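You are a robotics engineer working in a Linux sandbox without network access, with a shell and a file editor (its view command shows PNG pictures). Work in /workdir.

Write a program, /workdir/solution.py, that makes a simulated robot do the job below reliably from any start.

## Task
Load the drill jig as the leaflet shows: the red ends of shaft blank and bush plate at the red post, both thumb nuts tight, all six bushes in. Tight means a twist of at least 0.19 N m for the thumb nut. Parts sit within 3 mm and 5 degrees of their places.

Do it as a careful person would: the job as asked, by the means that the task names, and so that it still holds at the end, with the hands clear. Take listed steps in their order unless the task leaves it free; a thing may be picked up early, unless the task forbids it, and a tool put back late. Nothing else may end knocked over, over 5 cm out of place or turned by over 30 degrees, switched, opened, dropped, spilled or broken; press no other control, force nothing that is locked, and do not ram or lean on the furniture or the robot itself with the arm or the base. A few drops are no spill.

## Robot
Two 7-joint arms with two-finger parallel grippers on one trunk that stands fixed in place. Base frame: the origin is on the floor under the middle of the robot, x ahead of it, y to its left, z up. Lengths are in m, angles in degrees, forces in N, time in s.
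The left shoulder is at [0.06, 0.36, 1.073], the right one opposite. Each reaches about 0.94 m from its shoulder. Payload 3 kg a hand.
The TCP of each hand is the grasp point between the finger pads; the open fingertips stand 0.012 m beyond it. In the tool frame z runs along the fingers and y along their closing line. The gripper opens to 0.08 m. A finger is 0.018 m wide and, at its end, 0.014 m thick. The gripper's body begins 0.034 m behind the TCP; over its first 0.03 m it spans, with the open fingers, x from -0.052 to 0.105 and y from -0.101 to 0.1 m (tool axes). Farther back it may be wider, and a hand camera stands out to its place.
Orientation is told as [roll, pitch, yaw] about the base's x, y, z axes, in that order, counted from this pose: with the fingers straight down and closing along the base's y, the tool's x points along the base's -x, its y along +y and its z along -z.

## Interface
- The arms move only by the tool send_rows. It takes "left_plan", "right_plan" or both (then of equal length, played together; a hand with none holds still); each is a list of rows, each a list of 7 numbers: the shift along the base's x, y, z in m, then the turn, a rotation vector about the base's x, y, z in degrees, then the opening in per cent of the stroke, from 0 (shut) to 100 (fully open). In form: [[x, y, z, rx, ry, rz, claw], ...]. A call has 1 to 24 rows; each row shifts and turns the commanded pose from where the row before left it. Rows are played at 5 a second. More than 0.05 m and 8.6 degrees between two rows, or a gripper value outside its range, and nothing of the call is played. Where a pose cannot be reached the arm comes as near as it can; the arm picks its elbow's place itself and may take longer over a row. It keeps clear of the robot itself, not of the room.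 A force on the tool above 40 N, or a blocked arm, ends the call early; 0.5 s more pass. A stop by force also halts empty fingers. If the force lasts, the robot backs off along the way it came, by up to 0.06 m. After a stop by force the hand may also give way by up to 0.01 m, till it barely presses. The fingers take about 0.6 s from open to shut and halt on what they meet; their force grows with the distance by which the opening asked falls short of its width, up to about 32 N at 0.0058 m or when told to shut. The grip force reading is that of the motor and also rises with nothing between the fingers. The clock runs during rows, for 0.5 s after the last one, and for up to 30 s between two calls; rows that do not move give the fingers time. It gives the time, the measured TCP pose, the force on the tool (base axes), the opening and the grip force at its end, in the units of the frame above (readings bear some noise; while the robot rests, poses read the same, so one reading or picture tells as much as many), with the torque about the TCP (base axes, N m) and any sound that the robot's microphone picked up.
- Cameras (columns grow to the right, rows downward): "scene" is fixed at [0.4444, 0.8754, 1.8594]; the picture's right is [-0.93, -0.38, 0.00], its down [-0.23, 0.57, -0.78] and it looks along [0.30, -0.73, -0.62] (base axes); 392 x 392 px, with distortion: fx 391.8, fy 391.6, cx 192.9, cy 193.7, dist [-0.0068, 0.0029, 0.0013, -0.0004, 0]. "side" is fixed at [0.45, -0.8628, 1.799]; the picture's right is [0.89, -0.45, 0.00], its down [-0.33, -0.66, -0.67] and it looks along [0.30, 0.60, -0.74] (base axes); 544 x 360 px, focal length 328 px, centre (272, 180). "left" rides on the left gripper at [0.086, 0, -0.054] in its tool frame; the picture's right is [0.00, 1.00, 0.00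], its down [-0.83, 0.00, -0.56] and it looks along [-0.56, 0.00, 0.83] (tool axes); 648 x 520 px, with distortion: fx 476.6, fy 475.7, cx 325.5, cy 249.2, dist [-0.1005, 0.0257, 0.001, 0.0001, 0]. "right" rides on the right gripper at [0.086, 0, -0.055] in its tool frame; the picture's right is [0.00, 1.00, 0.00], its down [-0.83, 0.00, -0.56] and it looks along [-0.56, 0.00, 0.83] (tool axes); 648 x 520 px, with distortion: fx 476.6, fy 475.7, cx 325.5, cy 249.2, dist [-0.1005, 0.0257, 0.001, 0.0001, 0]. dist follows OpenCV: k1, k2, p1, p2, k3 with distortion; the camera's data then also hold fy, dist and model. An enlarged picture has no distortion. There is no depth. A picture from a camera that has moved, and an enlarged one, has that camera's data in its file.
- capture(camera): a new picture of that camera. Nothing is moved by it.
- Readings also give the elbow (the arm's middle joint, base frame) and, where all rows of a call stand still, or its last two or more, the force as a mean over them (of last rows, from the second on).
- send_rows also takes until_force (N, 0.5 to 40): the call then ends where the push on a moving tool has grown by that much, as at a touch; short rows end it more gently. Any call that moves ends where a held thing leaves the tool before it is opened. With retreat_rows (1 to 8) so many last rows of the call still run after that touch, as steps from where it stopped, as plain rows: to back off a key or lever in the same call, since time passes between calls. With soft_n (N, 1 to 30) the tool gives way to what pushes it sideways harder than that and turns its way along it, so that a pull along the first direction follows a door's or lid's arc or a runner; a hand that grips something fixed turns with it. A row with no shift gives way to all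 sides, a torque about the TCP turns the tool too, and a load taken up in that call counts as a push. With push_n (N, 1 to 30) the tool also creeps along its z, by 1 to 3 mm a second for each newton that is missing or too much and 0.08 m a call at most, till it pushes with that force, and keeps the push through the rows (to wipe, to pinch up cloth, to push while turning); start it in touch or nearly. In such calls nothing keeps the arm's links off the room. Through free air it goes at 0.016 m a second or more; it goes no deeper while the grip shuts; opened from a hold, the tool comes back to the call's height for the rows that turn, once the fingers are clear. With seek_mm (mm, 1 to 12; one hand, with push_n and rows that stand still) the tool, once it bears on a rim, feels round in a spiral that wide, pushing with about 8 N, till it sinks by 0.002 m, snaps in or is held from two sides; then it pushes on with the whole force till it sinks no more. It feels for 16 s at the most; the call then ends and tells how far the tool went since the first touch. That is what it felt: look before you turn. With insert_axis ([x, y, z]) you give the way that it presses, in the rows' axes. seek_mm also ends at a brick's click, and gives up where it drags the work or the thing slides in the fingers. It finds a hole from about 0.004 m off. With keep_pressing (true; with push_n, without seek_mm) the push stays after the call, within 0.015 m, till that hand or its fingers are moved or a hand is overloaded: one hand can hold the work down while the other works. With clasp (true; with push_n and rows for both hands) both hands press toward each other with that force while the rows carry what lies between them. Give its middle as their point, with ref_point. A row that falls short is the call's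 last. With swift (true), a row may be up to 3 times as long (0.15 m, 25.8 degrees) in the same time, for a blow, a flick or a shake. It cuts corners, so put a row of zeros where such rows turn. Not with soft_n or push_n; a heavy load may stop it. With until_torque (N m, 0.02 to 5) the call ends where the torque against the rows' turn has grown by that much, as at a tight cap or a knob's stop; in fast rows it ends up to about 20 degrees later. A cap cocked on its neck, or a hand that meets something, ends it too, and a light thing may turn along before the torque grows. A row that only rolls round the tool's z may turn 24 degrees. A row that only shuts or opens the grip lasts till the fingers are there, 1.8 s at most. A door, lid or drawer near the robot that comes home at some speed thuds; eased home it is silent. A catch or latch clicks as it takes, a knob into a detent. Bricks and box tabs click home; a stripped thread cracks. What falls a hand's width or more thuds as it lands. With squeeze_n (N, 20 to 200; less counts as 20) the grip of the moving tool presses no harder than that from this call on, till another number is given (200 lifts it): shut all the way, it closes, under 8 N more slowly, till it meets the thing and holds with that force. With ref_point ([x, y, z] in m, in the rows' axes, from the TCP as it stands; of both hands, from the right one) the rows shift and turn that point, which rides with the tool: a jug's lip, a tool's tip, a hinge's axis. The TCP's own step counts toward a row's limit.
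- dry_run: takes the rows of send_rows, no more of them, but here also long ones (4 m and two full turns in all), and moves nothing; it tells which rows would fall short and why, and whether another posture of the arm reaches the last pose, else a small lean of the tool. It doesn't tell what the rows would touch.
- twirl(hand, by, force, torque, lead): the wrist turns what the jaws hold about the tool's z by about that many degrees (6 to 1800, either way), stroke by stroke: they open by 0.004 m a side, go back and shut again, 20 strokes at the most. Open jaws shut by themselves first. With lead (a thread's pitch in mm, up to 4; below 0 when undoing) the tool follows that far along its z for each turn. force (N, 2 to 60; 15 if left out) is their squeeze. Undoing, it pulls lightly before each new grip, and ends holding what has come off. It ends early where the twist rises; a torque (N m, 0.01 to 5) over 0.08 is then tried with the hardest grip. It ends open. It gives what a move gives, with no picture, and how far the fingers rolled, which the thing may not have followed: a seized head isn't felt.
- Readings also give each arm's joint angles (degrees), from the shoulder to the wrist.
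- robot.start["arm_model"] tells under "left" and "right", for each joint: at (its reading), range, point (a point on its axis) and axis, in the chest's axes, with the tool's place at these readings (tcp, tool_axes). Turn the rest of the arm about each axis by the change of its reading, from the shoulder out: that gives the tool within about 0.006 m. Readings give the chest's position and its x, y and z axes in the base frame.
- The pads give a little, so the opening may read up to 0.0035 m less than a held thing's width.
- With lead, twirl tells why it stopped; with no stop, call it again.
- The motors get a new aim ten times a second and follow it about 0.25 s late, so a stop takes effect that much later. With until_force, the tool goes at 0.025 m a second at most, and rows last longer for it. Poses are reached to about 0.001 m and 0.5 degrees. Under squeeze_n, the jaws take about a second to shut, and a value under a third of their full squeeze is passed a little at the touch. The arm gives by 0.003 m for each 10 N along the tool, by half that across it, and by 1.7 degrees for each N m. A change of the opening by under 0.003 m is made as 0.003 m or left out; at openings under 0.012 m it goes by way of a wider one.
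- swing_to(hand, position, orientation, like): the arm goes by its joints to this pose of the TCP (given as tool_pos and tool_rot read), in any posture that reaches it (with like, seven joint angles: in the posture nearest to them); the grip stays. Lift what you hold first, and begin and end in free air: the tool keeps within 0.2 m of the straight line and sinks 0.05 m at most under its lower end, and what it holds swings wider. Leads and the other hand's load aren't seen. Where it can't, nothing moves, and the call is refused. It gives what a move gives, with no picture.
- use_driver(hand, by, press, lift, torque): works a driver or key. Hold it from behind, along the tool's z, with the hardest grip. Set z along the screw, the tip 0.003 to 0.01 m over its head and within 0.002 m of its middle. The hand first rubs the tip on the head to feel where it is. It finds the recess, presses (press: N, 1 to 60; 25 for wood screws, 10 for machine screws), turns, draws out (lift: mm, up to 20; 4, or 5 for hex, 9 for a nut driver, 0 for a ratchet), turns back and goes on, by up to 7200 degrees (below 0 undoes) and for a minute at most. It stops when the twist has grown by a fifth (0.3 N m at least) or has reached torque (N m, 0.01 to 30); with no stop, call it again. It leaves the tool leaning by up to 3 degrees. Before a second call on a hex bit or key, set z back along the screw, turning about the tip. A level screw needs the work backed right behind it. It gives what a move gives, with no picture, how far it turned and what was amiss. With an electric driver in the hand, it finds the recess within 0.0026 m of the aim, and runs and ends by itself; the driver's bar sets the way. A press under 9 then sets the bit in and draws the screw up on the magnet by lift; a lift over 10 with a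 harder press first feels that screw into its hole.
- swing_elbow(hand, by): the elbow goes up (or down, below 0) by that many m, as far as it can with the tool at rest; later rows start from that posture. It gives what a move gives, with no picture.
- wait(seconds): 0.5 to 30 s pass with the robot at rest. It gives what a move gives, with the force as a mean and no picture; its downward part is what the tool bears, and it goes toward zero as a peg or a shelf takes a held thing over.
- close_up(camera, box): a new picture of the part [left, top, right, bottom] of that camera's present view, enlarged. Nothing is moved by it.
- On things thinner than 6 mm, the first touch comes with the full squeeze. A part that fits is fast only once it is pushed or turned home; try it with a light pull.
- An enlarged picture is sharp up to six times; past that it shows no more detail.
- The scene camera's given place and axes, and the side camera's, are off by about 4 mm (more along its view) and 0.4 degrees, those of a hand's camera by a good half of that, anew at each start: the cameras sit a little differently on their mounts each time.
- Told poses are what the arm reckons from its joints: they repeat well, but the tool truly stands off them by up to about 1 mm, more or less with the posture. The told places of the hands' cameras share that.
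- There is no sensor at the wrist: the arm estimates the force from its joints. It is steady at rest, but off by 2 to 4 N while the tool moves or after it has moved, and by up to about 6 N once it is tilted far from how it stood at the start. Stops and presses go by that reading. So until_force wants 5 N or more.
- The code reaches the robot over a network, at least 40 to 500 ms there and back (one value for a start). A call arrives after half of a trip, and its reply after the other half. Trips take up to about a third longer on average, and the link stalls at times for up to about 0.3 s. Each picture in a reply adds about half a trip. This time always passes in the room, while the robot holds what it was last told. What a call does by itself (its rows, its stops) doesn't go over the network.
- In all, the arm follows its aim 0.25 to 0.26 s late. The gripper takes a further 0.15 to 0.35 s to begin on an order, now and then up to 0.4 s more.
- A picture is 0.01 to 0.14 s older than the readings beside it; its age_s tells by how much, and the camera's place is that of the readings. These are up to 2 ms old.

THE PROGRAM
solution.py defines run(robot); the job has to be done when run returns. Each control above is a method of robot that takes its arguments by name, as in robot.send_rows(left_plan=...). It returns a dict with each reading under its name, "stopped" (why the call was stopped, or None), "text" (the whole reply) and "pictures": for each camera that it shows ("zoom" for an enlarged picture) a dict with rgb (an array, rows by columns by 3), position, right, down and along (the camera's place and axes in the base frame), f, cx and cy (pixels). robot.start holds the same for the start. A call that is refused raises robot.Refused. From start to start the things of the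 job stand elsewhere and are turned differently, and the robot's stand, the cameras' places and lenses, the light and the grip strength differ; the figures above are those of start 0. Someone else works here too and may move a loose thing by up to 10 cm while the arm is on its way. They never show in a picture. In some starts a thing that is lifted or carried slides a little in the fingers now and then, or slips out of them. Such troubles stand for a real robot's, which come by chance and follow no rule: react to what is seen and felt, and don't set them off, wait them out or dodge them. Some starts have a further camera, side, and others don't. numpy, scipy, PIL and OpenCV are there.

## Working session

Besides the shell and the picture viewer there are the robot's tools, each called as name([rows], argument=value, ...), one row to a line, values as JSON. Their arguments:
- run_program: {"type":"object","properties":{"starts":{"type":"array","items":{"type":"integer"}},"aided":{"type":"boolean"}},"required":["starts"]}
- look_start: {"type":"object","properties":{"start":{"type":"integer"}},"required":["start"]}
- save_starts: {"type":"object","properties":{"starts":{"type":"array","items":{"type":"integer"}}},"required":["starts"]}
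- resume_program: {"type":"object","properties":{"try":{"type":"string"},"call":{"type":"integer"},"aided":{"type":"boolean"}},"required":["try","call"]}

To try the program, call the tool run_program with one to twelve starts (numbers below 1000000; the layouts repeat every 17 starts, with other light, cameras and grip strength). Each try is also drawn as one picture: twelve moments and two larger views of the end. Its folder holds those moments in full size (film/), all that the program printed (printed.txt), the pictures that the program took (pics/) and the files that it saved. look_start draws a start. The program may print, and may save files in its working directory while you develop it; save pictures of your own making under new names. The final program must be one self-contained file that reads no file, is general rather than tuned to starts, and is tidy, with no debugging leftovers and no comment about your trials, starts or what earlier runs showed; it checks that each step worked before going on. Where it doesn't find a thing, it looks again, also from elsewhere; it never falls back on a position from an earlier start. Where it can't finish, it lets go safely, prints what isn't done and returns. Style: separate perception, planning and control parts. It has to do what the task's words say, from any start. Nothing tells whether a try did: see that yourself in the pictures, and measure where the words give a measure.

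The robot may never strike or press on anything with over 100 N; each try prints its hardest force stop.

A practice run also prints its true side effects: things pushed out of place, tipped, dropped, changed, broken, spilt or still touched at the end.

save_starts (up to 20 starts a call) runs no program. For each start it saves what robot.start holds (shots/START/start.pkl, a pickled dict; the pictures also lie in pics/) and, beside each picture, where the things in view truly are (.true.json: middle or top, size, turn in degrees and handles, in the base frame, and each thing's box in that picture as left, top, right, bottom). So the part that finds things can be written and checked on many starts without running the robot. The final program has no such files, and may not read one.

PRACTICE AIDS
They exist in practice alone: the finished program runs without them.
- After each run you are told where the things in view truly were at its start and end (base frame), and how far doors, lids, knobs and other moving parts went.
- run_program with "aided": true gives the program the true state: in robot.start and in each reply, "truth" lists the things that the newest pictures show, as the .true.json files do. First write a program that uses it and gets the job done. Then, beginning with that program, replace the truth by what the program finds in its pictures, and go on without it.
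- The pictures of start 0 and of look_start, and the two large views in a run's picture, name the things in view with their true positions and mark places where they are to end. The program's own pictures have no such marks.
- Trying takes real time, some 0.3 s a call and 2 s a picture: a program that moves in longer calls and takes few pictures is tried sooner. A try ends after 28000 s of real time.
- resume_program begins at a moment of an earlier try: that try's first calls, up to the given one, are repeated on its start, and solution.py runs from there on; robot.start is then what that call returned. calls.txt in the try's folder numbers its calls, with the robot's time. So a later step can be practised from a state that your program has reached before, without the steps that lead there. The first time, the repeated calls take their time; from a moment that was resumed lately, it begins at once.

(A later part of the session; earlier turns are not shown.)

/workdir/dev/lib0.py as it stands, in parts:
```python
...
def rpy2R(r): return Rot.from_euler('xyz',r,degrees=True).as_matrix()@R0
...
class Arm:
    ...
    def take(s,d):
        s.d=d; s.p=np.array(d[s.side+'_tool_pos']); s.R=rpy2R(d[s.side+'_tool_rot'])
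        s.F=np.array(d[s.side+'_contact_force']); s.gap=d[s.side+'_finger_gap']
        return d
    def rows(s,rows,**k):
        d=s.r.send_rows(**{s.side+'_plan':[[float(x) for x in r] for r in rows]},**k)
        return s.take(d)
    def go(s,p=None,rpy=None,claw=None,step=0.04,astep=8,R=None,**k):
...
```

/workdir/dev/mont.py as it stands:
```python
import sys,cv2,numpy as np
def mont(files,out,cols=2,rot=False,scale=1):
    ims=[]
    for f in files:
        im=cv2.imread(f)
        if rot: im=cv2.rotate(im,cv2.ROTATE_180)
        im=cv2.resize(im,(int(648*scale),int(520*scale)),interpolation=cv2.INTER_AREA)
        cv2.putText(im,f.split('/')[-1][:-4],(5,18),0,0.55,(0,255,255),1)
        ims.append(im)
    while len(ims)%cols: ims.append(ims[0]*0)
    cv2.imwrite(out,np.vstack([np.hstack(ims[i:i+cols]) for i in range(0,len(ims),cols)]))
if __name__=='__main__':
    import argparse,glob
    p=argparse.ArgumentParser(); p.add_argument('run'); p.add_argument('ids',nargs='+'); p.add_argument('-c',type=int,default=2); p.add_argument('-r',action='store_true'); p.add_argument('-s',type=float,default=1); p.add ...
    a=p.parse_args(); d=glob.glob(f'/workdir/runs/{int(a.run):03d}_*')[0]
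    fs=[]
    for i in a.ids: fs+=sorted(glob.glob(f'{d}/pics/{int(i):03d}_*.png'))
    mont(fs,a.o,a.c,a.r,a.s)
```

View /workdir/dev/t.png

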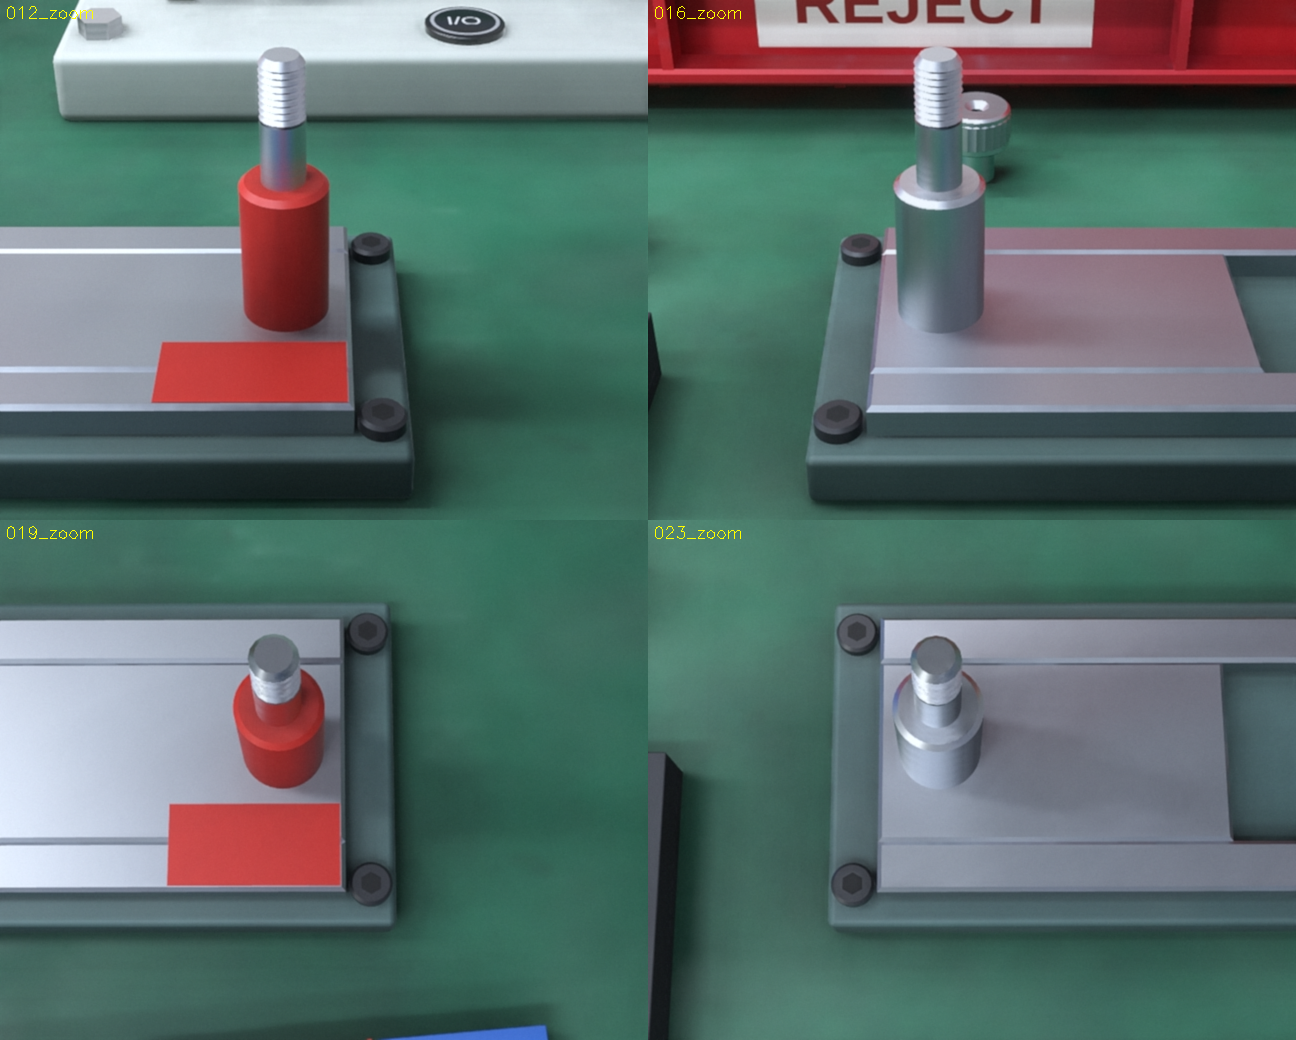

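View /workdir/dev/t2.png

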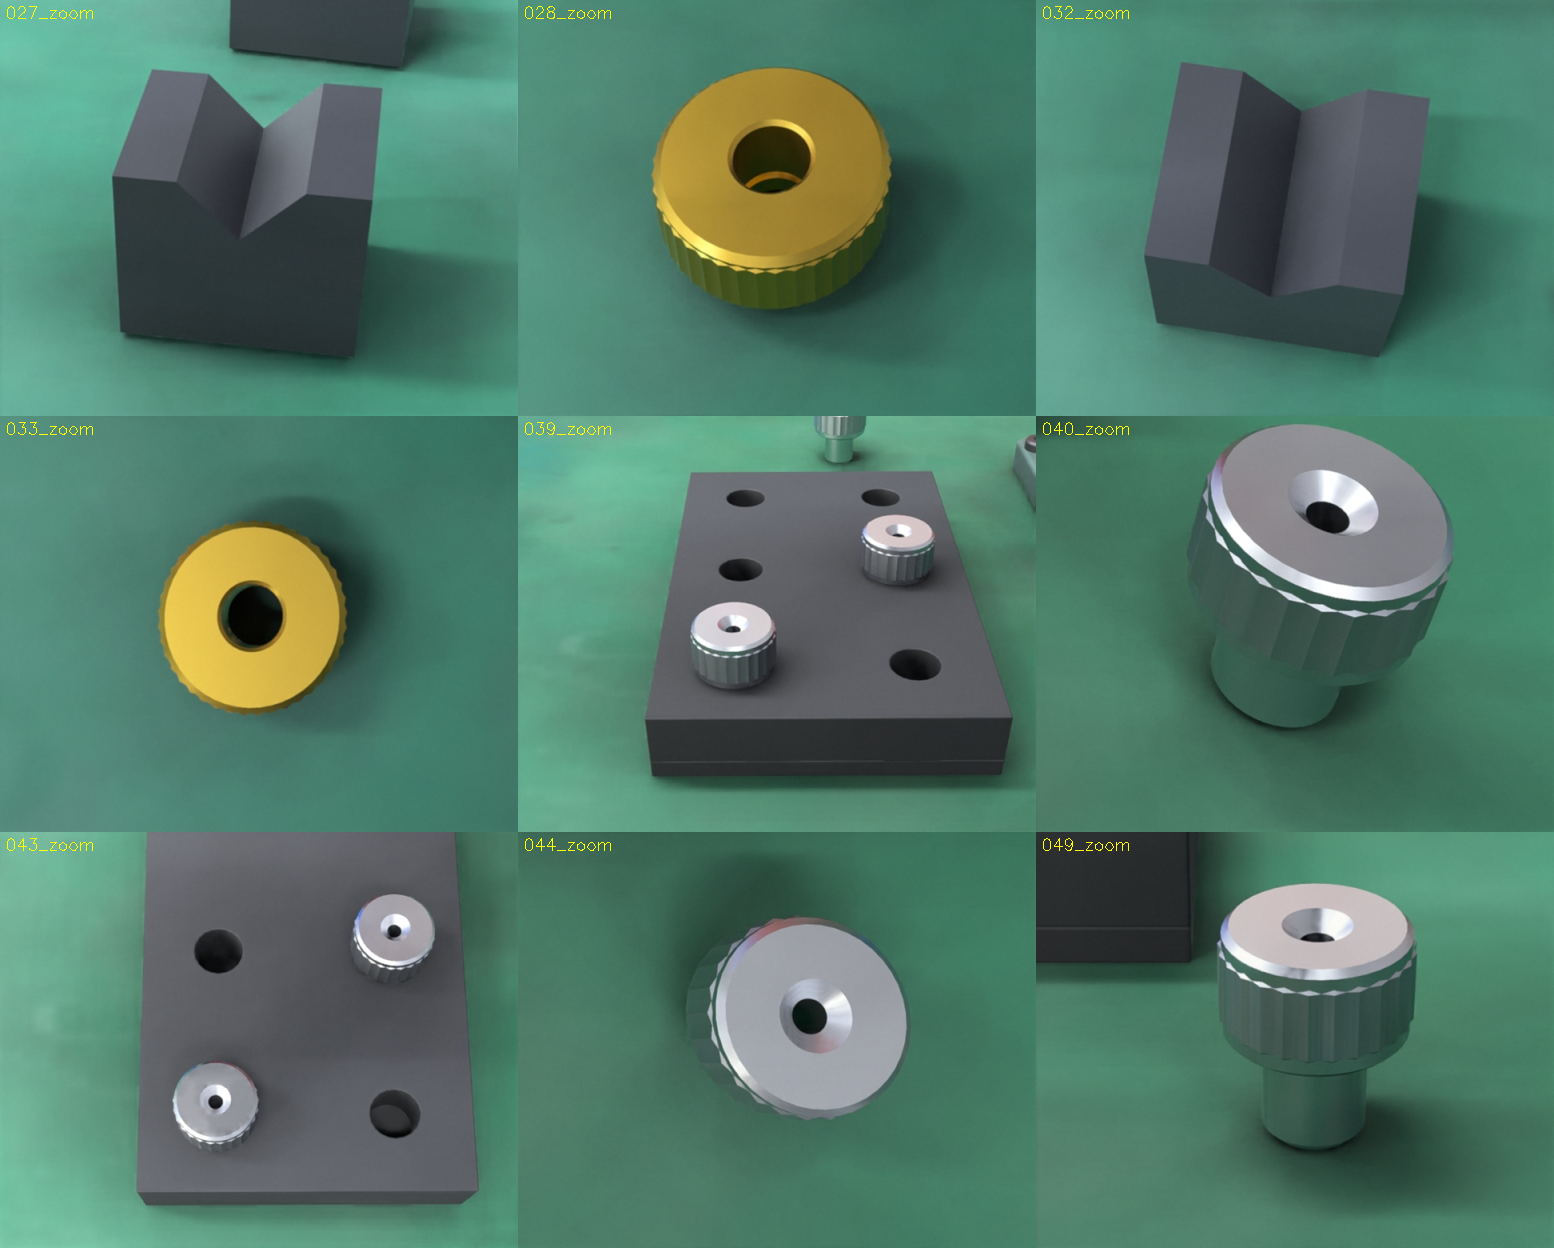

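```bash
cd /workdir; cat > dev/geo.py <<'E'
import json,glob,cv2,numpy as np
def loadf(f):
    p=json.load(open(f[:-4]+'.json'))
    for k in ('position','right','down','along','dist'):
        if k in p: p[k]=np.array(p[k],float)
    p['rgb']=cv2.imread(f)[:,:,::-1].copy(); p['file']=f
    return p
def rundir(run): return glob.glob(f'/workdir/runs/{int(run):03d}_*')[0]
def load(run,i,cam='*'):
    return loadf(glob.glob(f'{rundir(run)}/pics/{i:03d}_{cam}.png')[0])
def project(pic,P):
    P=np.atleast_2d(P)-pic['position']
    x=P@pic['right'];y=P@pic['down'];z=P@pic['along']
    x=x/z;y=y/z
    if 'dist' in pic:
        k1,k2,p1,p2,k3=pic['dist']; r2=x*x+y*y; f=1+k1*r2+k2*r2*r2+k3*r2**3
        x,y=x*f+2*p1*x*y+p2*(r2+2*x*x), y*f+p1*(r2+2*y*y)+2*p2*x*y
    return np.stack([pic['f']*x+pic['cx'],pic.get('fy',pic['f'])*y+pic['cy']],-1)
def ray(pic,uv):
    uv=np.array(uv,float).reshape(-1,1,2)
    K=np.array([[pic['f'],0,pic['cx']],[0,pic.get('fy',pic['f']),pic['cy']],[0,0,1]])
    n=cv2.undistortPoints(uv,K,pic.get('dist',np.zeros(5))).reshape(-1,2)
    d=n[:,:1]*pic['right']+n[:,1:]*pic['down']+pic['along']
    return d/np.linalg.norm(d,axis=1,keepdims=True)
def onz(pic,uv,z):
    d=ray(pic,uv); return pic['position']+d*((z-pic['position'][2])/d[:,2:])
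def tri(obs):
    A=np.zeros((3,3));b=np.zeros(3)
    for pic,uv in obs:
        d=ray(pic,uv)[0]; M=np.eye(3)-np.outer(d,d); A+=M; b+=M@pic['position']
    P=np.linalg.solve(A,b)
    return P,[np.round(project(p,P)[0]-uv,1) for p,uv in obs]
def rect(pic,z,x0,x1,y0,y1,res):
    xs=np.arange(x0,x1,res); ys=np.arange(y0,y1,res)
    X,Y=np.meshgrid(xs,ys,indexing='ij')
    uv=project(pic,np.stack([X.ravel(),Y.ravel(),np.full(X.size,z)],1)).astype(np.float32).reshape(*X.shape,2)
    return cv2.remap(pic['rgb'],uv[...,0],uv[...,1],cv2.INTER_LINEAR)
E
cat > dev/m1.py <<'E'
from geo import *
np.set_printoptions(precision=4,suppress=True)
a=load(4,12);b=load(4,19);c=load(4,16);d=load(4,23)
def r(u,v): return np.array([647-u,519-v])
def T(n,p1,uv1,p2,uv2): print(n,*tri([(p1,r(*uv1)),(p2,r(*uv2))]))
T('stud top',a,(282,55),b,(274,655-520))
T('shoulder ctr',a,(283.5,182),b,(279,705-520))
T('redlabel far left',a,(162,343),b,(170,804-520))
T('redlabel far right',a,(346,343),b,(339,803-520))
T('redlabel near left',a,(152,402),b,(167,885-520))
T('redlabel near right',a,(348,402),b,(340,885-520))
T('screw near',a,(383,412),b,(371,884-520))
T('screw far',a,(371,243),b,(367,632-520))
T('base corner near',a,(413,456),b,(395,925-520))
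T('stud2 top',c,(938-648,55),d,(936-648,657-520))
T('sh2',c,(939.5-648,184),d,(937.5-648,707-520))
T('pocket far',c,(1225-648,256),d,(1221-648,664-520))
T('pocket near',c,(1264-648,372),d,(1231-648,839-520))
T('screw near',c,(838-648,413),d,(852-648,883-520))
T('screw far',c,(861-648,245),d,(856-648,632-520))
p=load(3,12); 
im=rect(p,0.818,0.55,0.66,-0.40,-0.06,0.00025); im2=rect(p,0.812,0.45,0.58,-0.43,-0.09,0.00025)
cv2.imwrite('/workdir/dev/t.png',np.vstack([im2[:,:1360],im[:,:1360]])[:,:,::-1]); print(im2.shape)
E
cd dev; python3 m1.py
```

```text
stud top [ 0.6205 -0.3633  0.8669] [array([-0.4, -0. ]), array([ 0.4, -0. ])]
shoulder ctr [ 0.6207 -0.3633  0.8432] [array([-0.7, -0. ]), array([ 0.8, -0. ])]
redlabel far left [ 0.6099 -0.342   0.8171] [array([-0.5, -0. ]), array([ 0.5, -0. ])]
redlabel far right [ 0.61   -0.3739  0.8169] [array([-0.2,  0. ]), array([ 0.2, -0. ])]
redlabel near left [ 0.5944 -0.342   0.8173] [array([ 0.1, -0. ]), array([-0.1, -0. ])]
redlabel near right [ 0.5943 -0.3739  0.8173] [array([-0.4,  0. ]), array([ 0.4, -0. ])]
screw near [ 0.595  -0.3798  0.8145] [array([-0.6,  0. ]), array([0.6, 0. ])]
screw far [ 0.6457 -0.3798  0.8141] [array([-0.2,  0. ]), array([ 0.2, -0. ])]
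base corner near [ 0.5877 -0.3843  0.8118] [array([-0.7,  0. ]), array([0.6, 0. ])]
stud2 top [ 0.6203 -0.0952  0.8667] [array([ 0.5, -0. ]), array([-0.5,  0. ])]
sh2 [ 0.6204 -0.0952  0.8429] [array([ 0.8, -0.1]), array([-0.8,  0. ])]
pocket far [ 0.6378 -0.1502  0.8164] [array([ 0.4, -0.1]), array([-0.5, -0. ])]
pocket near [ 0.6029 -0.15    0.8165] [array([ 0.4, -0.1]), array([-0.4, -0. ])]
screw near [ 0.5951 -0.0788  0.8144] [array([ 1. , -0.1]), array([-0.8,  0. ])]
screw far [ 0.6458 -0.0787  0.8137] [array([ 1.3, -0. ]), array([-1.2,  0. ])]
(520, 1360, 3)
```

View /workdir/dev/t.png

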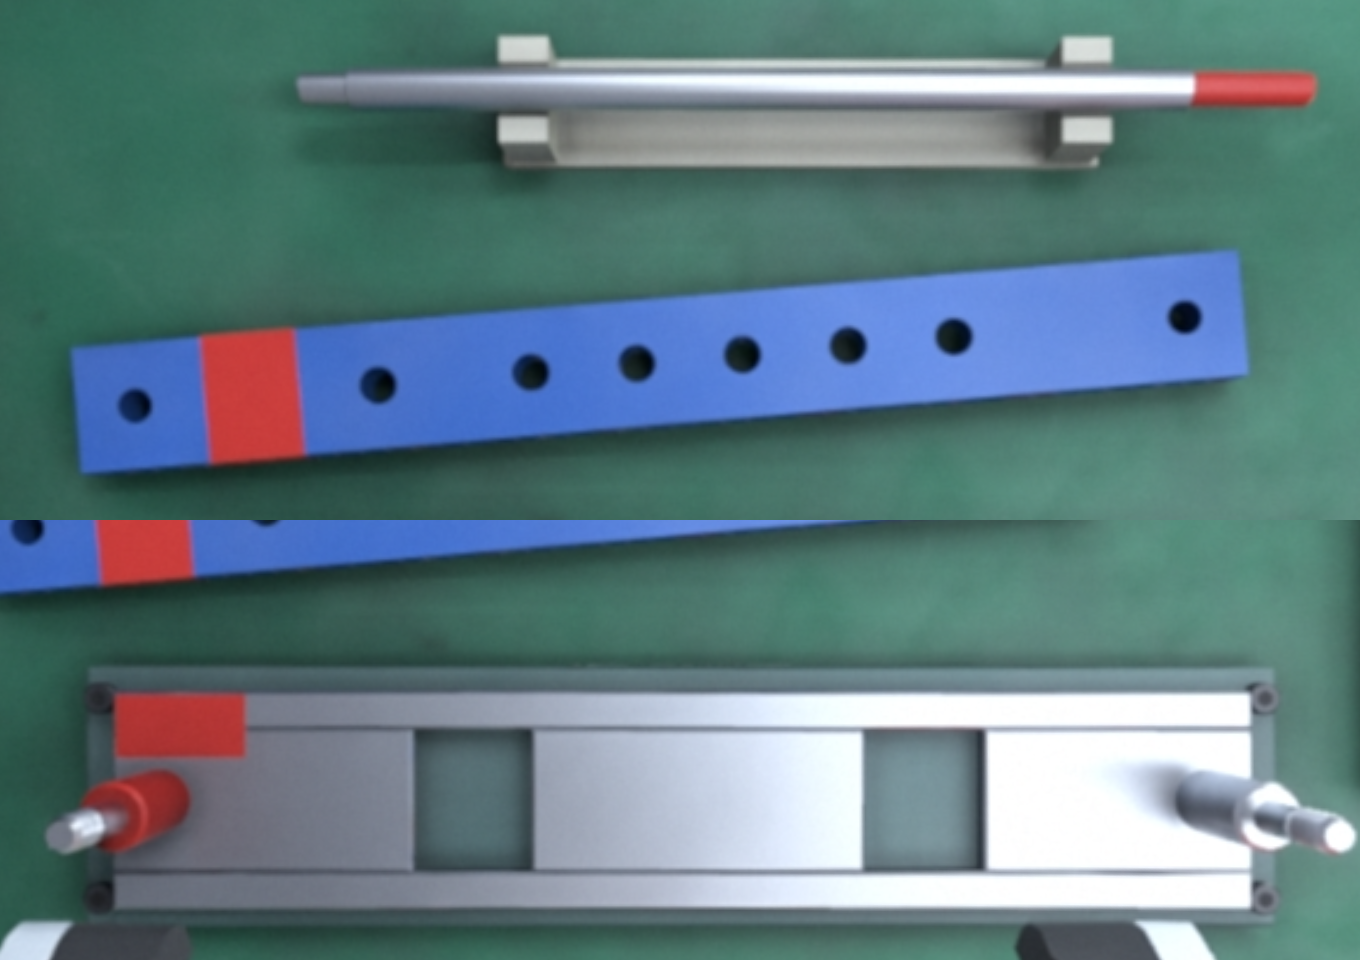

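```bash
cd /workdir; cat dev/lib0.py > solution.py; cat >> solution.py <<'E'
def run(robot):
    np.set_printoptions(precision=4,suppress=True)
    l=Arm(robot,'left'); a=Arm(robot,'right')
    l.go([0.40,0.40,1.2],[0,0,0])
    log=[]
    def show(n): print(n,a.p,a.d['right_tool_rot'],a.F,a.d['stopped'],a.d['t'])
    def cap():
        pic=robot.capture(camera='right')['pictures']['right']
        log.append((a.d['right_tool_pos'],a.d['right_tool_rot'],a.d['right_joint angles'],{k:v for k,v in pic.items() if k!='rgb'}))
    a.go([0.62,-0.23,1.0],[0,0,0]); show('go')
    for i in range(2): a.rows([[0]*6+[100]]); show('zero')
    a.take(robot.wait(seconds=2)); show('wait')
    for i in range(4): a.rows([[0.0003,0,0,0,0,0,100]]); show('x+.3')
    for i in range(4): a.rows([[-0.0003,0,0,0,0,0,100]]); show('x-.3')
    for i in range(3): a.rows([[0,0,0,0,0,0.2,100]]); show('rz+.2')
    for i in range(3): a.rows([[0,0,0,0,0,-0.2,100]]); show('rz-.2')
    for i in range(4): a.go([0.62,-0.23,1.0],[0,0,0]); show('go')
    for yaw,tilt,dist,dy in ((0,34,0.45,0),(0,34,0.25,0),(0,0,0.25,0),(-45,15,0.25,0),(-90,34,0.3,0),(-90,0,0.2,0.06),(-90,0,0.2,-0.06),(0,15,0.17,-0.06),(0,15,0.17,0.06),(90,0,0.2,-0.06),(90,0,0.2,0.06),(90,34,0.3,0),(135,15,0.25,0),(180,34,0.25,0),(180,10,0.25,0)):
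        R=rpy2R([0,tilt,yaw]); al=R@np.array([-0.56,0,0.83]); T=np.array([0.60,-0.23+dy,0.814])
        p=T-al*dist-R@np.array([0.086,0,-0.054])
        a.go(p,R=R); a.rows([[0]*6+[100]]*2); show(str((yaw,tilt))); print('   ',p,a.d['right_joint angles']); cap()
    pickle.dump(log,open('log.pkl','wb'))
    a.go([0.55,-0.25,1.1],[0,0,90]); a.go([0.55,-0.20,1.10],[0,0,0])
    # left camera looks at the right hand from its side
    l.take(a.d); l.go([0.50,0.20,1.10],[0,0,-90]); l.go([0.50,0.20,1.10],[0,-56,-90]); print(l.p,l.d['left_tool_rot'])
    for yaw in (0,90,180):
        a.take(l.d if yaw==0 else a.d); a.go([0.50,-0.15,1.02],[0,0,yaw],claw=30); a.rows([[0]*6+[30]]*3); show('shape'); print(a.gap)
        robot.close_up(camera='left',box=[160,120,490,385])
E
```

```text
(no output)
```

run_program(starts=[0])

```text
start 0: the program ran to its end; ended at 97 s after 81 calls; force stops 0; side effects: none; picture: runs/005_start0/film.png
truly, at the start (base frame, m): vee block middle [0.543, -0.488, 0.815], turned -9.0 degrees; vee block middle [0.632, -0.508, 0.815], turned -13.0 degrees; shaft blank middle [0.474, -0.23, 0.819], turned 90.0 degrees; bush plate middle [0.541, -0.266, 0.806], turned -85.0 degrees; drill bush middle [0.534, 0.01, 0.815], turned -90.0 degrees; drill bush middle [0.489, -0.054, 0.81], turned 127.0 degrees; drill bush middle [0.609, 0.091, 0.81], turned 49.0 degrees; drill bush middle [0.57, -0.026, 0.815], turned -90.0 degrees; drill bush middle [0.662, -0.018, 0.81], turned 115.0 degrees; drill bush middle [0.697, -0.103, 0.81], turned 103.0 degrees; thumb nut middle [0.444, -0.014, 0.807], turned 17.0 degrees; thumb nut middle [0.467, -0.471, 0.807], turned -99.0 degrees; green plug middle [0.463, 0.121, 0.806],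 turned -180.0 degrees; red plug middle [0.494, 0.126, 0.806], turned 0.0 degrees; blue plug middle [0.521, 0.121, 0.806], turned -180.0 degrees; yellow plug middle [0.55, 0.126, 0.806], turned -180.0 degrees
truly, at the end (base frame, m): vee block middle [0.543, -0.488, 0.815], turned -9.0 degrees; vee block middle [0.632, -0.508, 0.815], turned -13.0 degrees; shaft blank middle [0.474, -0.23, 0.819], turned 90.0 degrees; bush plate middle [0.541, -0.266, 0.806], turned -85.0 degrees; drill bush middle [0.534, 0.01, 0.815], turned -90.0 degrees; drill bush middle [0.489, -0.054, 0.81], turned 127.0 degrees; drill bush middle [0.609, 0.091, 0.81], turned 49.0 degrees; drill bush middle [0.57, -0.026, 0.815], turned -90.0 degrees; drill bush middle [0.662, -0.018, 0.81], turned 115.0 degrees; drill bush middle [0.697, -0.103, 0.81], turned 103.0 degrees; thumb nut middle [0.444, -0.014, 0.807], turned 17.0 degrees; thumb nut middle [0.467, -0.471, 0.807], turned -99.0 degrees; red plug middle [0.494, 0.126, 0.806], turned 0.0 degrees; blue plug middle [0.521, 0.121, 0.806], turned -180.0 degrees; green plug middle [0.463, 0.121, 0.806], turned -180.0 degrees; yellow plug middle [0.55, 0.126, 0.806], turned -180.0 degrees
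truly, parts that move: idle roller turns from 0 (shut) to 360 (open) degrees: 0 at the start, 0 to 0 on the way, 0 at the end; power key of the roller stand slides from 0 (shut) to 2 (open) mm: -0 at the start, -0 to -0 on the way, -0 at the end; driven roller turns from 0 (shut) to 360 (open) degrees: 0 at the start, 0 to 0 on the way, 0 at the end
[ 0.641  -0.23    1.1717] [8.3, 38.9, 3.4, 44.8, 5.7, 129.7, 13.8]
(0, 34) [ 0.6406 -0.2301  0.9711] [0.1, 34.1, 0.1] [-1.2 -1.5  0.3] None 30.5
    [ 0.6411 -0.23    0.9715] [8.3, 36.0, 2.8, 79.3, 4.6, 98.2, 10.3]
(0, 0) [ 0.5459 -0.2306  0.9679] [0.3, -0.1, -0.1] [ 0.6 -2.  -1.5] None 33.4
    [ 0.546  -0.23    0.9675] [11.4, 0.4, 3.5, 134.8, 0.3, 44.7, 14.7]
(-45, 15) [ 0.5915 -0.2214  0.9761] [-0.4, 14.7, -45.0] [-2.4 -1.4  0. ] None 36.5
    [ 0.5912 -0.2212  0.9762] [9.9, 11.0, 1.3, 117.7, 13.5, 60.5, 48.6]
(-90, 34) [ 0.5999 -0.2707  1.0212] [0.2, 33.9, -89.9] [-0.9 -0.1 -0.7] None 39.9
    [ 0.6    -0.2711  1.0215] [3.2, 4.0, -2.9, 123.7, 40.8, 59.2, 66.6]
(-90, 0) [ 0.6001 -0.1438  0.927 ] [0.0, 0.1, -90.1] [-0.9 -0.6 -1.3] None 43.0
    [ 0.6   -0.144  0.926] [21.6, 16.3, 0.2, 119.8, 0.1, 44.0, 111.8]
(-90, 0) [ 0.6003 -0.2642  0.9255] [0.0, 0.1, -90.1] [-0.9  0.8 -1.8] None 45.7
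    [ 0.6   -0.264  0.926] [14.0, 11.7, -4.0, 126.9, 1.4, 41.5, 99.2]
(0, 15) [ 0.6134 -0.2913  0.9005] [0.0, 14.8, 0.0] [-0.8  0.1 -1.4] None 50.0
    [ 0.6137 -0.29    0.9005] [1.3, 22.1, 5.7, 112.9, -0.4, 59.9, 7.1]
(0, 15) [ 0.6138 -0.1695  0.9   ] [0.0, 14.8, 0.0] [-0.5 -1.7 -0.6] None 52.7
    [ 0.6137 -0.17    0.9005] [9.1, 26.2, 9.5, 106.8, 0.5, 61.5, 17.9]
(90, 0) [ 0.6    -0.3158  0.9265] [0.2, 0.3, 89.9] [ 0.3 -1.3 -0.4] None 57.0
    [ 0.6   -0.316  0.926] [-11.0, 11.0, 15.8, 128.1, -4.9, 41.5, -81.6]
(90, 0) [ 0.5991 -0.1965  0.9257] [-0.3, 0.0, 90.2] [ 0.5 -2.1 -0.2] None 61.0
    [ 0.6   -0.196  0.926] [-2.5, 14.5, 19.7, 123.9, -7.3, 42.3, -68.2]
(90, 34) [ 0.6006 -0.1882  1.022 ] [0.0, 34.2, 89.6] [ 0.6 -1.9 -0.7] None 64.0
    [ 0.6    -0.1889  1.0215] [11.5, 15.8, 17.2, 106.4, -34.7, 79.6, -47.9]
(135, 15) [ 0.6089 -0.2394  0.9764] [-0.2, 14.8, 135.2] [ 0.4  1.2 -0.5] None 67.3
    [ 0.6088 -0.2388  0.9762] [-2.1, 6.6, 16.9, 127.7, -22.7, 40.4, -104.0]
(180, 34) [ 0.5598 -0.2301  0.9714] [0.1, 34.0, -180.0] [ 0.7 -1.3 -1.4] None 70.6
    [ 0.5589 -0.23    0.9715] [-6.4, -1.8, 13.8, 146.2, -64.9, 4.3, -108.8]
(180, 10) [ 0.6258 -0.2302  0.9753] [-0.1, 10.0, -179.9] [ 0.1 -1.  -2. ] None 73.4
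    [ 0.6265 -0.23    0.9745] [-2.0, 8.5, 15.4, 126.2, -7.4, 36.0, -161.5]
[0.5005 0.1997 1.0995] [0.0, -56.1, -90.0]
shape [ 0.5002 -0.1502  1.0198] [0.2, 0.0, 0.2] [-0.4 -1.3 -0.3] None 87.5
0.0243
shape [ 0.4998 -0.1492  1.02  ] [-0.2, 0.1, 89.8] [ 0.1 -1.9 -0.8] None 92.0
0.0243
shape [ 0.5002 -0.1508  1.0199] [0.2, 0.0, -179.8] [ 0.2 -0.8 -0.9] None 96.7
0.0243
```

```bash
cd /workdir; head -23 runs/005_start0/printed.txt; ls runs/005_start0 runs/005_start0/pics | grep -v json | tr '\n' ' '; python3 dev/mont.py 5 $(ls runs/005_start0/pics/*zoom.png | xargs -n1 basename | cut -c1-3) -c 3 -r -s 0.85
```

```text
go [ 0.6195 -0.2289  1.0006] [-0.1, 0.2, 0.0] [-0.6 -1.7 -0.8] None 4.9
zero [ 0.6199 -0.2298  1.0003] [0.0, 0.0, 0.0] [ 0.  -1.7 -2.1] None 5.7
zero [ 0.6199 -0.2297  1.0004] [0.0, 0.0, 0.0] [ 0.1 -1.6 -2.1] None 6.6
wait [ 0.6199 -0.2297  1.0003] [0.0, 0.0, 0.0] [ 0.1 -1.7 -2.1] None 9.2
x+.3 [ 0.6207 -0.2291  1.0004] [0.0, 0.0, 0.0] [-0.6 -2.4 -2. ] None 10.1
x+.3 [ 0.6202 -0.2292  1.0004] [0.0, 0.0, 0.0] [-0.5 -2.2 -2. ] None 10.9
x+.3 [ 0.6202 -0.2292  1.0004] [0.0, 0.0, 0.0] [-0.6 -2.3 -2.1] None 11.8
x+.3 [ 0.6212 -0.2288  1.0004] [0.0, 0.0, 0.0] [-0.5 -2.4 -1.8] None 12.6
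x-.3 [ 0.6211 -0.2289  1.0004] [0.0, 0.0, 0.0] [-0.5 -2.4 -1.9] None 13.4
x-.3 [ 0.6206 -0.2297  1.0004] [0.0, 0.0, 0.0] [ 0.5 -1.3 -1.7] None 14.3
x-.3 [ 0.6207 -0.2296  1.0005] [0.0, 0.0, 0.0] [ 0.5 -1.4 -1.8] None 15.2
x-.3 [ 0.6207 -0.2296  1.0005] [0.0, 0.0, 0.0] [ 0.5 -1.4 -1.8] None 16.0
rz+.2 [ 0.6207 -0.2297  1.0005] [0.0, 0.0, 0.0] [ 0.5 -1.4 -1.7] None 16.9
rz+.2 [ 0.6207 -0.2297  1.0005] [0.0, 0.0, 0.5] [ 0.8 -1.7 -1.6] None 17.7
rz+.2 [ 0.6207 -0.2296  1.0005] [0.0, 0.0, 0.5] [ 0.8 -1.8 -1.6] None 18.5
rz-.2 [ 0.6207 -0.2296  1.0005] [0.0, 0.0, 0.5] [ 0.8 -1.6 -1.7] None 19.4
rz-.2 [ 0.6207 -0.2297  1.0005] [0.0, 0.0, 0.5] [ 0.7 -1.7 -1.7] None 20.2
rz-.2 [ 0.6207 -0.2296  1.0005] [0.0, 0.0, 0.0] [ 0.5 -1.8 -1.8] None 21.1
go [ 0.6194 -0.2299  1.0005] [0.0, 0.0, 0.0] [ 1.  -1.4 -0.4] None 21.9
go [ 0.6194 -0.2302  0.9994] [0.0, 0.1, 0.0] [-0.1 -0.8 -0.4] None 22.8
go [ 0.6205 -0.2296  0.9994] [0.0, 0.0, 0.0] [ 0.  -1.5 -0.7] None 23.6
go [ 0.6206 -0.2306  1.0003] [0.0, 0.0, 0.0] [-1.  -1.  -0.9] None 24.5
(0, 34) [ 0.6408 -0.2297  1.1722] [0.1, 34.1, 0.1] [-1.  -2.1  0.2] None 27.4
runs/005_start0: calls.txt film film.png log.pkl pics printed.txt solution.py  runs/005_start0/pics: 000_left.png 000_right.png 000_scene.png 000_side.png 031_right.png 034_right.png 038_right.png 041_right.png 045_right.png 048_right.png 052_right.png 056_right.png 059_right.png 063_right.png 067_right.png 070_right.png 074_right.png 077_right.png 081_right.png 090_zoom.png 094_zoom.png 098_zoom.png 
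```

View /workdir/dev/t.png

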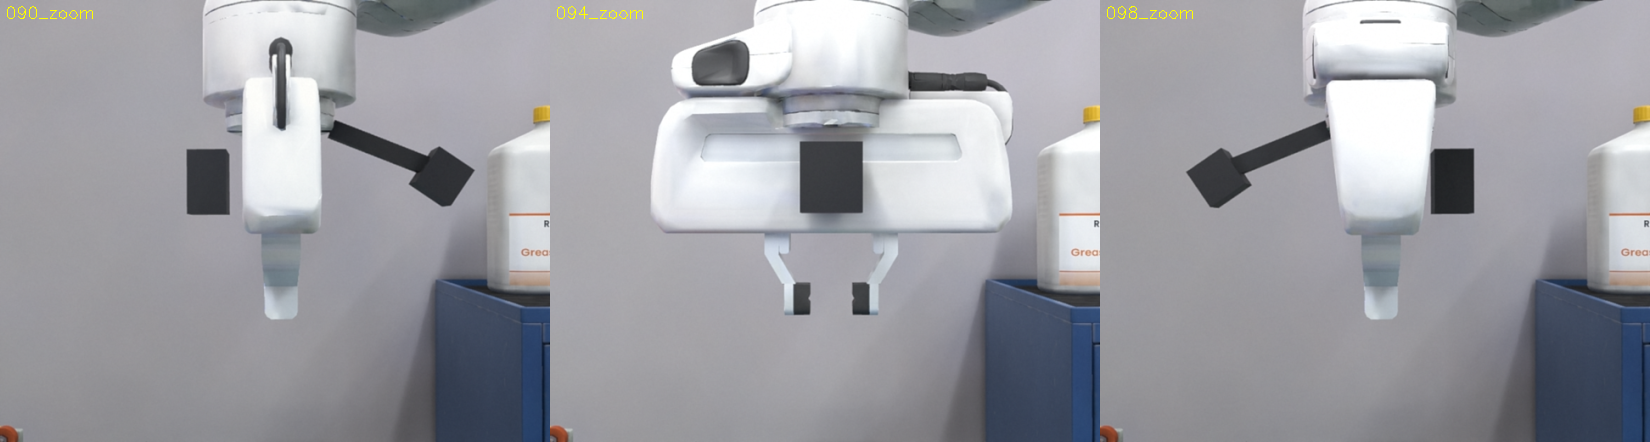

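```bash
cd /workdir/dev; cat > m2.py <<'E'
from geo import *
def plane(pic,O,U,V,u0,u1,v0,v1,res):
    us=np.arange(u0,u1,res); vs=np.arange(v0,v1,res)
    A,B=np.meshgrid(us,vs)
    P=O+A.reshape(-1,1)*U+B.reshape(-1,1)*V
    uv=project(pic,P).astype(np.float32).reshape(*A.shape,2)
    im=cv2.remap(pic['rgb'],uv[...,0],uv[...,1],cv2.INTER_CUBIC)
    for u in np.arange(np.ceil(u0*100)/100,u1,0.01):
        x=int(round((u-u0)/res)); im[::4,x]=(255,0,0); cv2.putText(im,str(int(round(u*1000))),(x-10,10),0,0.35,(255,255,0),1)
    for v in np.arange(np.ceil(v0*100)/100,v1,0.01):
        y=int(round((v-v0)/res)); im[y,::4]=(255,0,0); cv2.putText(im,str(int(round(v*1000))),(0,y+4),0,0.35,(255,255,0),1)
    return im
a=plane(load(5,90),np.array([0.5002,-0.1502,1.0198]),np.array([-1,0,0]),np.array([0,0,-1]),-0.075,0.125,-0.145,0.025,0.0003)
b=plane(load(5,94),np.array([0.4998,-0.1492,1.02]),np.array([-1,0,0]),np.array([0,0,-1]),-0.115,0.115,-0.145,0.025,0.0003)
cv2.imwrite('t.png',np.hstack([a,b])[:,:,::-1])
E
python3 m2.py
```

```text
(no output)
```

View /workdir/dev/t.png

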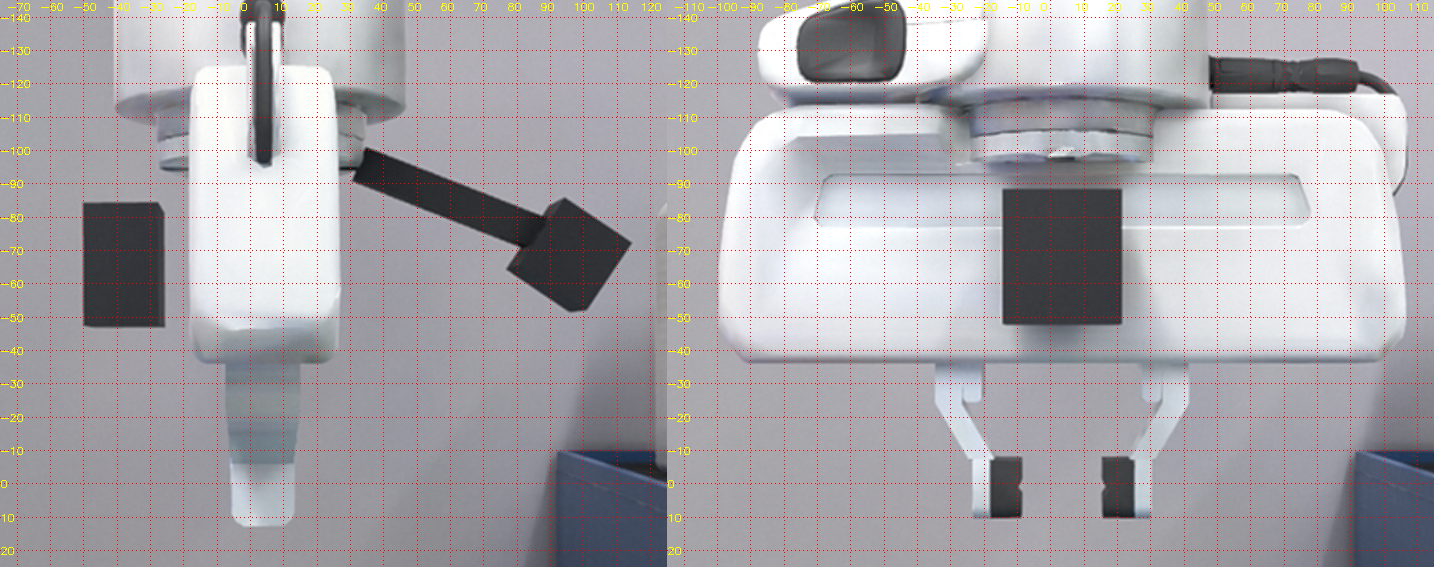

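```bash
cd /workdir/dev; cat > m3.py <<'E'
from geo import *
import pickle
from scipy.spatial.transform import Rotation as Rot
from scipy.optimize import least_squares
from scipy.ndimage import map_coordinates
np.set_printoptions(precision=4,suppress=True,linewidth=150)
log=pickle.load(open('/workdir/runs/005_start0/log.pkl','rb'))
R0=np.diag([-1.,1.,-1.])
for p,r,j,c in log[:15:3]:
    R=Rot.from_euler('xyz',r,degrees=True).as_matrix()@R0
    print(R.T@(c['position']-p), R.T@c['along'], R.T@c['right'])
pics=[loadf(f) for f in sorted(glob.glob('/workdir/runs/005_start0/pics/0[1-9]*_right.png'))]
for p in pics: p['f32']=cv2.GaussianBlur(p['rgb'].astype(np.float32),(0,0),0.7)
def corr(p,k):
    M=np.stack([p['right'],p['down'],p['along']],1); u,s,v=np.linalg.svd(M); M=u@v
    q=dict(p); q['position']=p['position']+M@k[:3]; M=M@Rot.from_rotvec(k[3:6]).as_matrix()
    q['right'],q['down'],q['along']=M.T; q['f']=p['f']*(1+k[6]); q['fy']=p['fy']*(1+k[6]); return q
def seg(a,b,n):
    a=np.array(a,float);b=np.array(b,float); t=(np.arange(n)+.5)/n*0.8+0.1
    return a+t[:,None]*(b-a), np.tile((b-a)/np.linalg.norm(b-a),(n,1))
def rectm(x0,x1,y0,y1,z,nx,ny):
    return [seg((x0,y0,z),(x1,y0,z),nx),seg((x1,y0,z),(x1,y1,z),ny),seg((x1,y1,z),(x0,y1,z),nx),seg((x0,y1,z),(x0,y0,z),ny)]
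def circ(c,r,n):
    a=np.arange(n)*2*np.pi/n; return np.array(c)+r*np.stack([np.cos(a),np.sin(a),0*a],1), np.stack([-np.sin(a),np.cos(a),0*a],1)
def sil(c,r,z0,z1,eye,n):
    d=eye[:2]-c; L=np.linalg.norm(d); d/=L; s=np.array([-d[1],d[0]]); k=r/L
    return [seg((*(c+r*(k*d+sg*np.sqrt(1-k*k)*s)),z0),(*(c+r*(k*d+sg*np.sqrt(1-k*k)*s)),z1),n) for sg in (1,-1)]
names='kx ky kz rx ry rz kf jx jy jyaw zt px py pyaw pz h0 h1 h2 h3 h4 h5 h6 h7 rh re b0 b1 pl pw l0 l1 l2 l3 q0 q1 q2 q3 qw p0 p1 py0 py1 rp sx sy sz sr'.split()
x0=dict(kx=0,ky=0,kz=-0.003,rx=0,ry=0,rz=0,kf=0,jx=.62,jy=-.23,jyaw=-np.pi/2,zt=.814,px=.541,py=-.266,pyaw=np.radians(-85),pz=.812,h0=.134,h1=.072,h2=.033,h3=.006,h4=-.021,h5=-.048,h6=-.075,h7=-.134,rh=.0046,re=.0043,b0=.092,b1=.116,pl=.149,pw=.016,l0=.113,l1=.145,l2=-.026,l3=-.010,q0=.037,q1=.068,q2=-.080,q3=-.049,qw=.018,p0=.135,p1=-.135,py0=0,py1=0,rp=.008,sx=.151,sy=.0255,sz=.811,sr=.004)
def model(x,pic):
    g=dict(zip(names,x)); out=[];lab=[]
    cam=corr(pic,x[:7])
    for o,yaw,kind in (((g['jx'],g['jy'],0),g['jyaw'],'j'),((g['px'],g['py'],0),g['pyaw'],'p')):
        R=Rot.from_euler('z',yaw).as_matrix(); eye=R.T@(cam['position']-o)
        if kind=='p':
            E={'hole':[circ((g[f'h{i}'],0,g['pz']),g['re'] if i in(0,7) else g['rh'],12) for i in range(8)],
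               'band':rectm(g['b0'],g['b1'],-g['pw'],g['pw'],g['pz'],4,6)[1::2],'pout':rectm(-g['pl'],g['pl'],-g['pw'],g['pw'],g['pz'],20,6)}
        else:
            E={'label':rectm(g['l0'],g['l1'],g['l2'],g['l3'],g['zt'],6,4),'pock':rectm(g['q0'],g['q1'],-g['qw'],g['qw'],g['zt'],6,6)+rectm(g['q2'],g['q3'],-g['qw'],g['qw'],g['zt'],6,6),
               'post':sil(np.array([g['p0'],g['py0']]),g['rp'],.818,.838,eye,6)+sil(np.array([g['p1'],g['py1']]),g['rp'],.818,.838,eye,6),
               'screw':[circ((a*g['sx'],b*g['sy'],g['sz']),g['sr'],10) for a in(1,-1) for b in(1,-1)]}
        for k,v in E.items():
            for P,T in v: out.append((P@R.T+o,T@R.T)); lab+=[k]*len(P)
    P=np.vstack([a for a,b in out]);T=np.vstack([b for a,b in out])
    return cam,P,T,np.array(lab)
def meas(pic,cam,P,T,reach):
    uv=project(cam,P); t=project(cam,P+1e-4*T)-uv; t/=np.linalg.norm(t,axis=1,keepdims=True); n=np.stack([t[:,1],-t[:,0]],1)
    s=np.arange(-reach-1,reach+1.01,0.5); q=(uv[:,None]+s[None,:,None]*n[:,None]).astype(np.float32)
    pr=cv2.remap(pic['f32'],q[...,0],q[...,1],cv2.INTER_LINEAR)
    g=np.linalg.norm(pr[:,2:]-pr[:,:-2],axis=2); s=s[1:-1]
    pk=(g[:,1:-1]>=g[:,:-2])&(g[:,1:-1]>g[:,2:])
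    sc=np.where(pk,g[:,1:-1]*np.exp(-0.5*(s[1:-1]/reach)**2),0); i=sc.argmax(1)+1; r=np.arange(len(P))
    a,b,c=g[r,i-1],g[r,i],g[r,i+1]; off=s[i]+0.25*(a-c)/np.minimum(a-2*b+c,-1e-6)
    d=(P-cam['position'])@cam['along']
    ok=(sc.max(1)>6)&(uv[:,0]>8)&(uv[:,0]<640)&(uv[:,1]>8)&(uv[:,1]<512)&~((uv[:,1]>360)&(abs(uv[:,0]-325)>160))&(d>0.03)&(np.linalg.norm(P-cam['position'],axis=1)<d*1.5)
    return uv+off[:,None]*n,n,ok
x=np.array([x0[n] for n in names],float)
fixed=['pz','px0','sx0','py0','py1','kf']; sig=np.array([1e-7 if n in fixed else 0.01 for n in names]); xi=x.copy(); sig[names.index('pz')]=0.01
for reach in (8,6,4,2.5,2,2):
    M=[]
    for p in pics:
        cam,P,T,lab=model(x,p); M.append(meas(p,cam,P,T,reach))
    def res(x,split=False):
        o=[]
        for p,(m,n,ok) in zip(pics,M):
            cam,P,T,lab=model(x,p); o.append(((project(cam,P)-m)*n).sum(1)[ok])
        return o if split else np.concatenate(o+[(x-xi)/sig])
    free=np.array([n not in fixed[1:] and (reach<5 or i<15) for i,n in enumerate(names)])
    def rr(z): y=x.copy(); y[free]=z; return res(y)
    x[free]=least_squares(rr,x[free],loss='cauchy',f_scale=reach/4,x_scale=1e-3,max_nfev=8).x
print({n:round(float(v)*1000,2) for n,v in zip(names,x)})
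R=res(x,True)
print([round(float(np.median(abs(r))),2) for r in R])
labs=np.concatenate([lab[m[2]] for m in M]); r=np.concatenate(R)
for k in set(labs): print(k,(labs==k).sum(),np.median(abs(r[labs==k])).round(2))
# per-view shift needed
for p,(m,n,ok) in zip(pics,M):
    cam,P,T,lab=model(x,p)
    f=lambda d:((project(cam,P+d)-m)*n).sum(1)[ok]
    s=least_squares(f,np.zeros(3),loss='cauchy',f_scale=0.5,x_scale=1e-3); print((s.x*1000).round(2),np.median(abs(s.fun)).round(2),end=' | ')
pickle.dump(x,open('m3.pkl','wb'))
E
time python3 m3.py
```

```text
[ 0.0861  0.001  -0.0546] [-0.5626 -0.0003  0.8267] [-0.0006  1.      0.    ]
[ 0.0867  0.0005 -0.0547] [-0.5627 -0.0002  0.8267] [-0.0015  1.     -0.0007]
[ 0.087  -0.0004 -0.0548] [-0.5629 -0.0008  0.8265] [-0.0003  1.      0.0007]
[ 0.0844  0.0005 -0.0549] [-0.562  -0.0012  0.8272] [-0.0012  1.      0.0006]
[ 0.0847 -0.0007 -0.0552] [-0.5622  0.0004  0.827 ] [-0.0005  1.     -0.0008]
{'kx': 0.01, 'ky': 1.71, 'kz': -5.46, 'rx': 2.89, 'ry': -0.01, 'rz': -0.29, 'kf': 0.0, 'jx': 621.79, 'jy': -229.82, 'jyaw': -1570.84, 'zt': 815.94, 'px': 540.46, 'py': -265.57, 'pyaw': -1486.48, 'pz': 812.54, 'h0': 133.95, 'h1': 71.89, 'h2': 32.87, 'h3': 5.85, 'h4': -21.14, 'h5': -48.14, 'h6': -75.12, 'h7': -134.09, 'rh': 4.57, 're': 4.13, 'b0': 92.01, 'b1': 116.05, 'pl': 149.09, 'pw': 16.05, 'l0': 111.66, 'l1': 145.1, 'l2': -27.48, 'l3': -11.03, 'q0': 37.42, 'q1': 68.35, 'q2': -78.52, 'q3': -47.0, 'qw': 18.67, 'p0': 133.23, 'p1': -134.85, 'py0': 0.0, 'py1': 0.0, 'rp': 7.82, 'sx': 150.62, 'sy': 25.99, 'sz': 812.19, 'sr': 4.26}
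[0.25, 0.18, 0.22, 0.33, 0.28, 0.29, 0.22, 0.4, 0.43, 0.29, 0.33, 0.2, 0.17, 0.19, 0.32]
pout 621 0.2
hole 1255 0.21
band 154 0.22
label 251 0.29
post 267 0.32
screw 408 0.59
pock 651 0.31
[-0.07 -0.01  0.31] 0.24 | [-0.1  -0.09 -0.1 ] 0.14 | [ 0.08  0.03 -0.06] 0.18 | [-0.11 -0.23 -0.  ] 0.15 | [ 0.16 -0.21  0.28] 0.18 | [-0.07  0.18  0.16] 0.21 | [-0.08  0.02 -0.05] 0.17 | [ 0.04  0.14 -0.01] 0.3 | [ 0.05  0.2  -0.17] 0.33 | [ 0.04  0.23 -0.19] 0.22 | [ 0.08 -0.02 -0.16] 0.19 | [-0.12 -0.   -0.04] 0.16 | [0.06 0.08 0.11] 0.14 | [-0.01 -0.03  0.23] 0.12 | [ 0.3  -0.07  0.09] 0.19 | 
real	0m20.190s
user	0m23.705s
sys	0m0.214s
```

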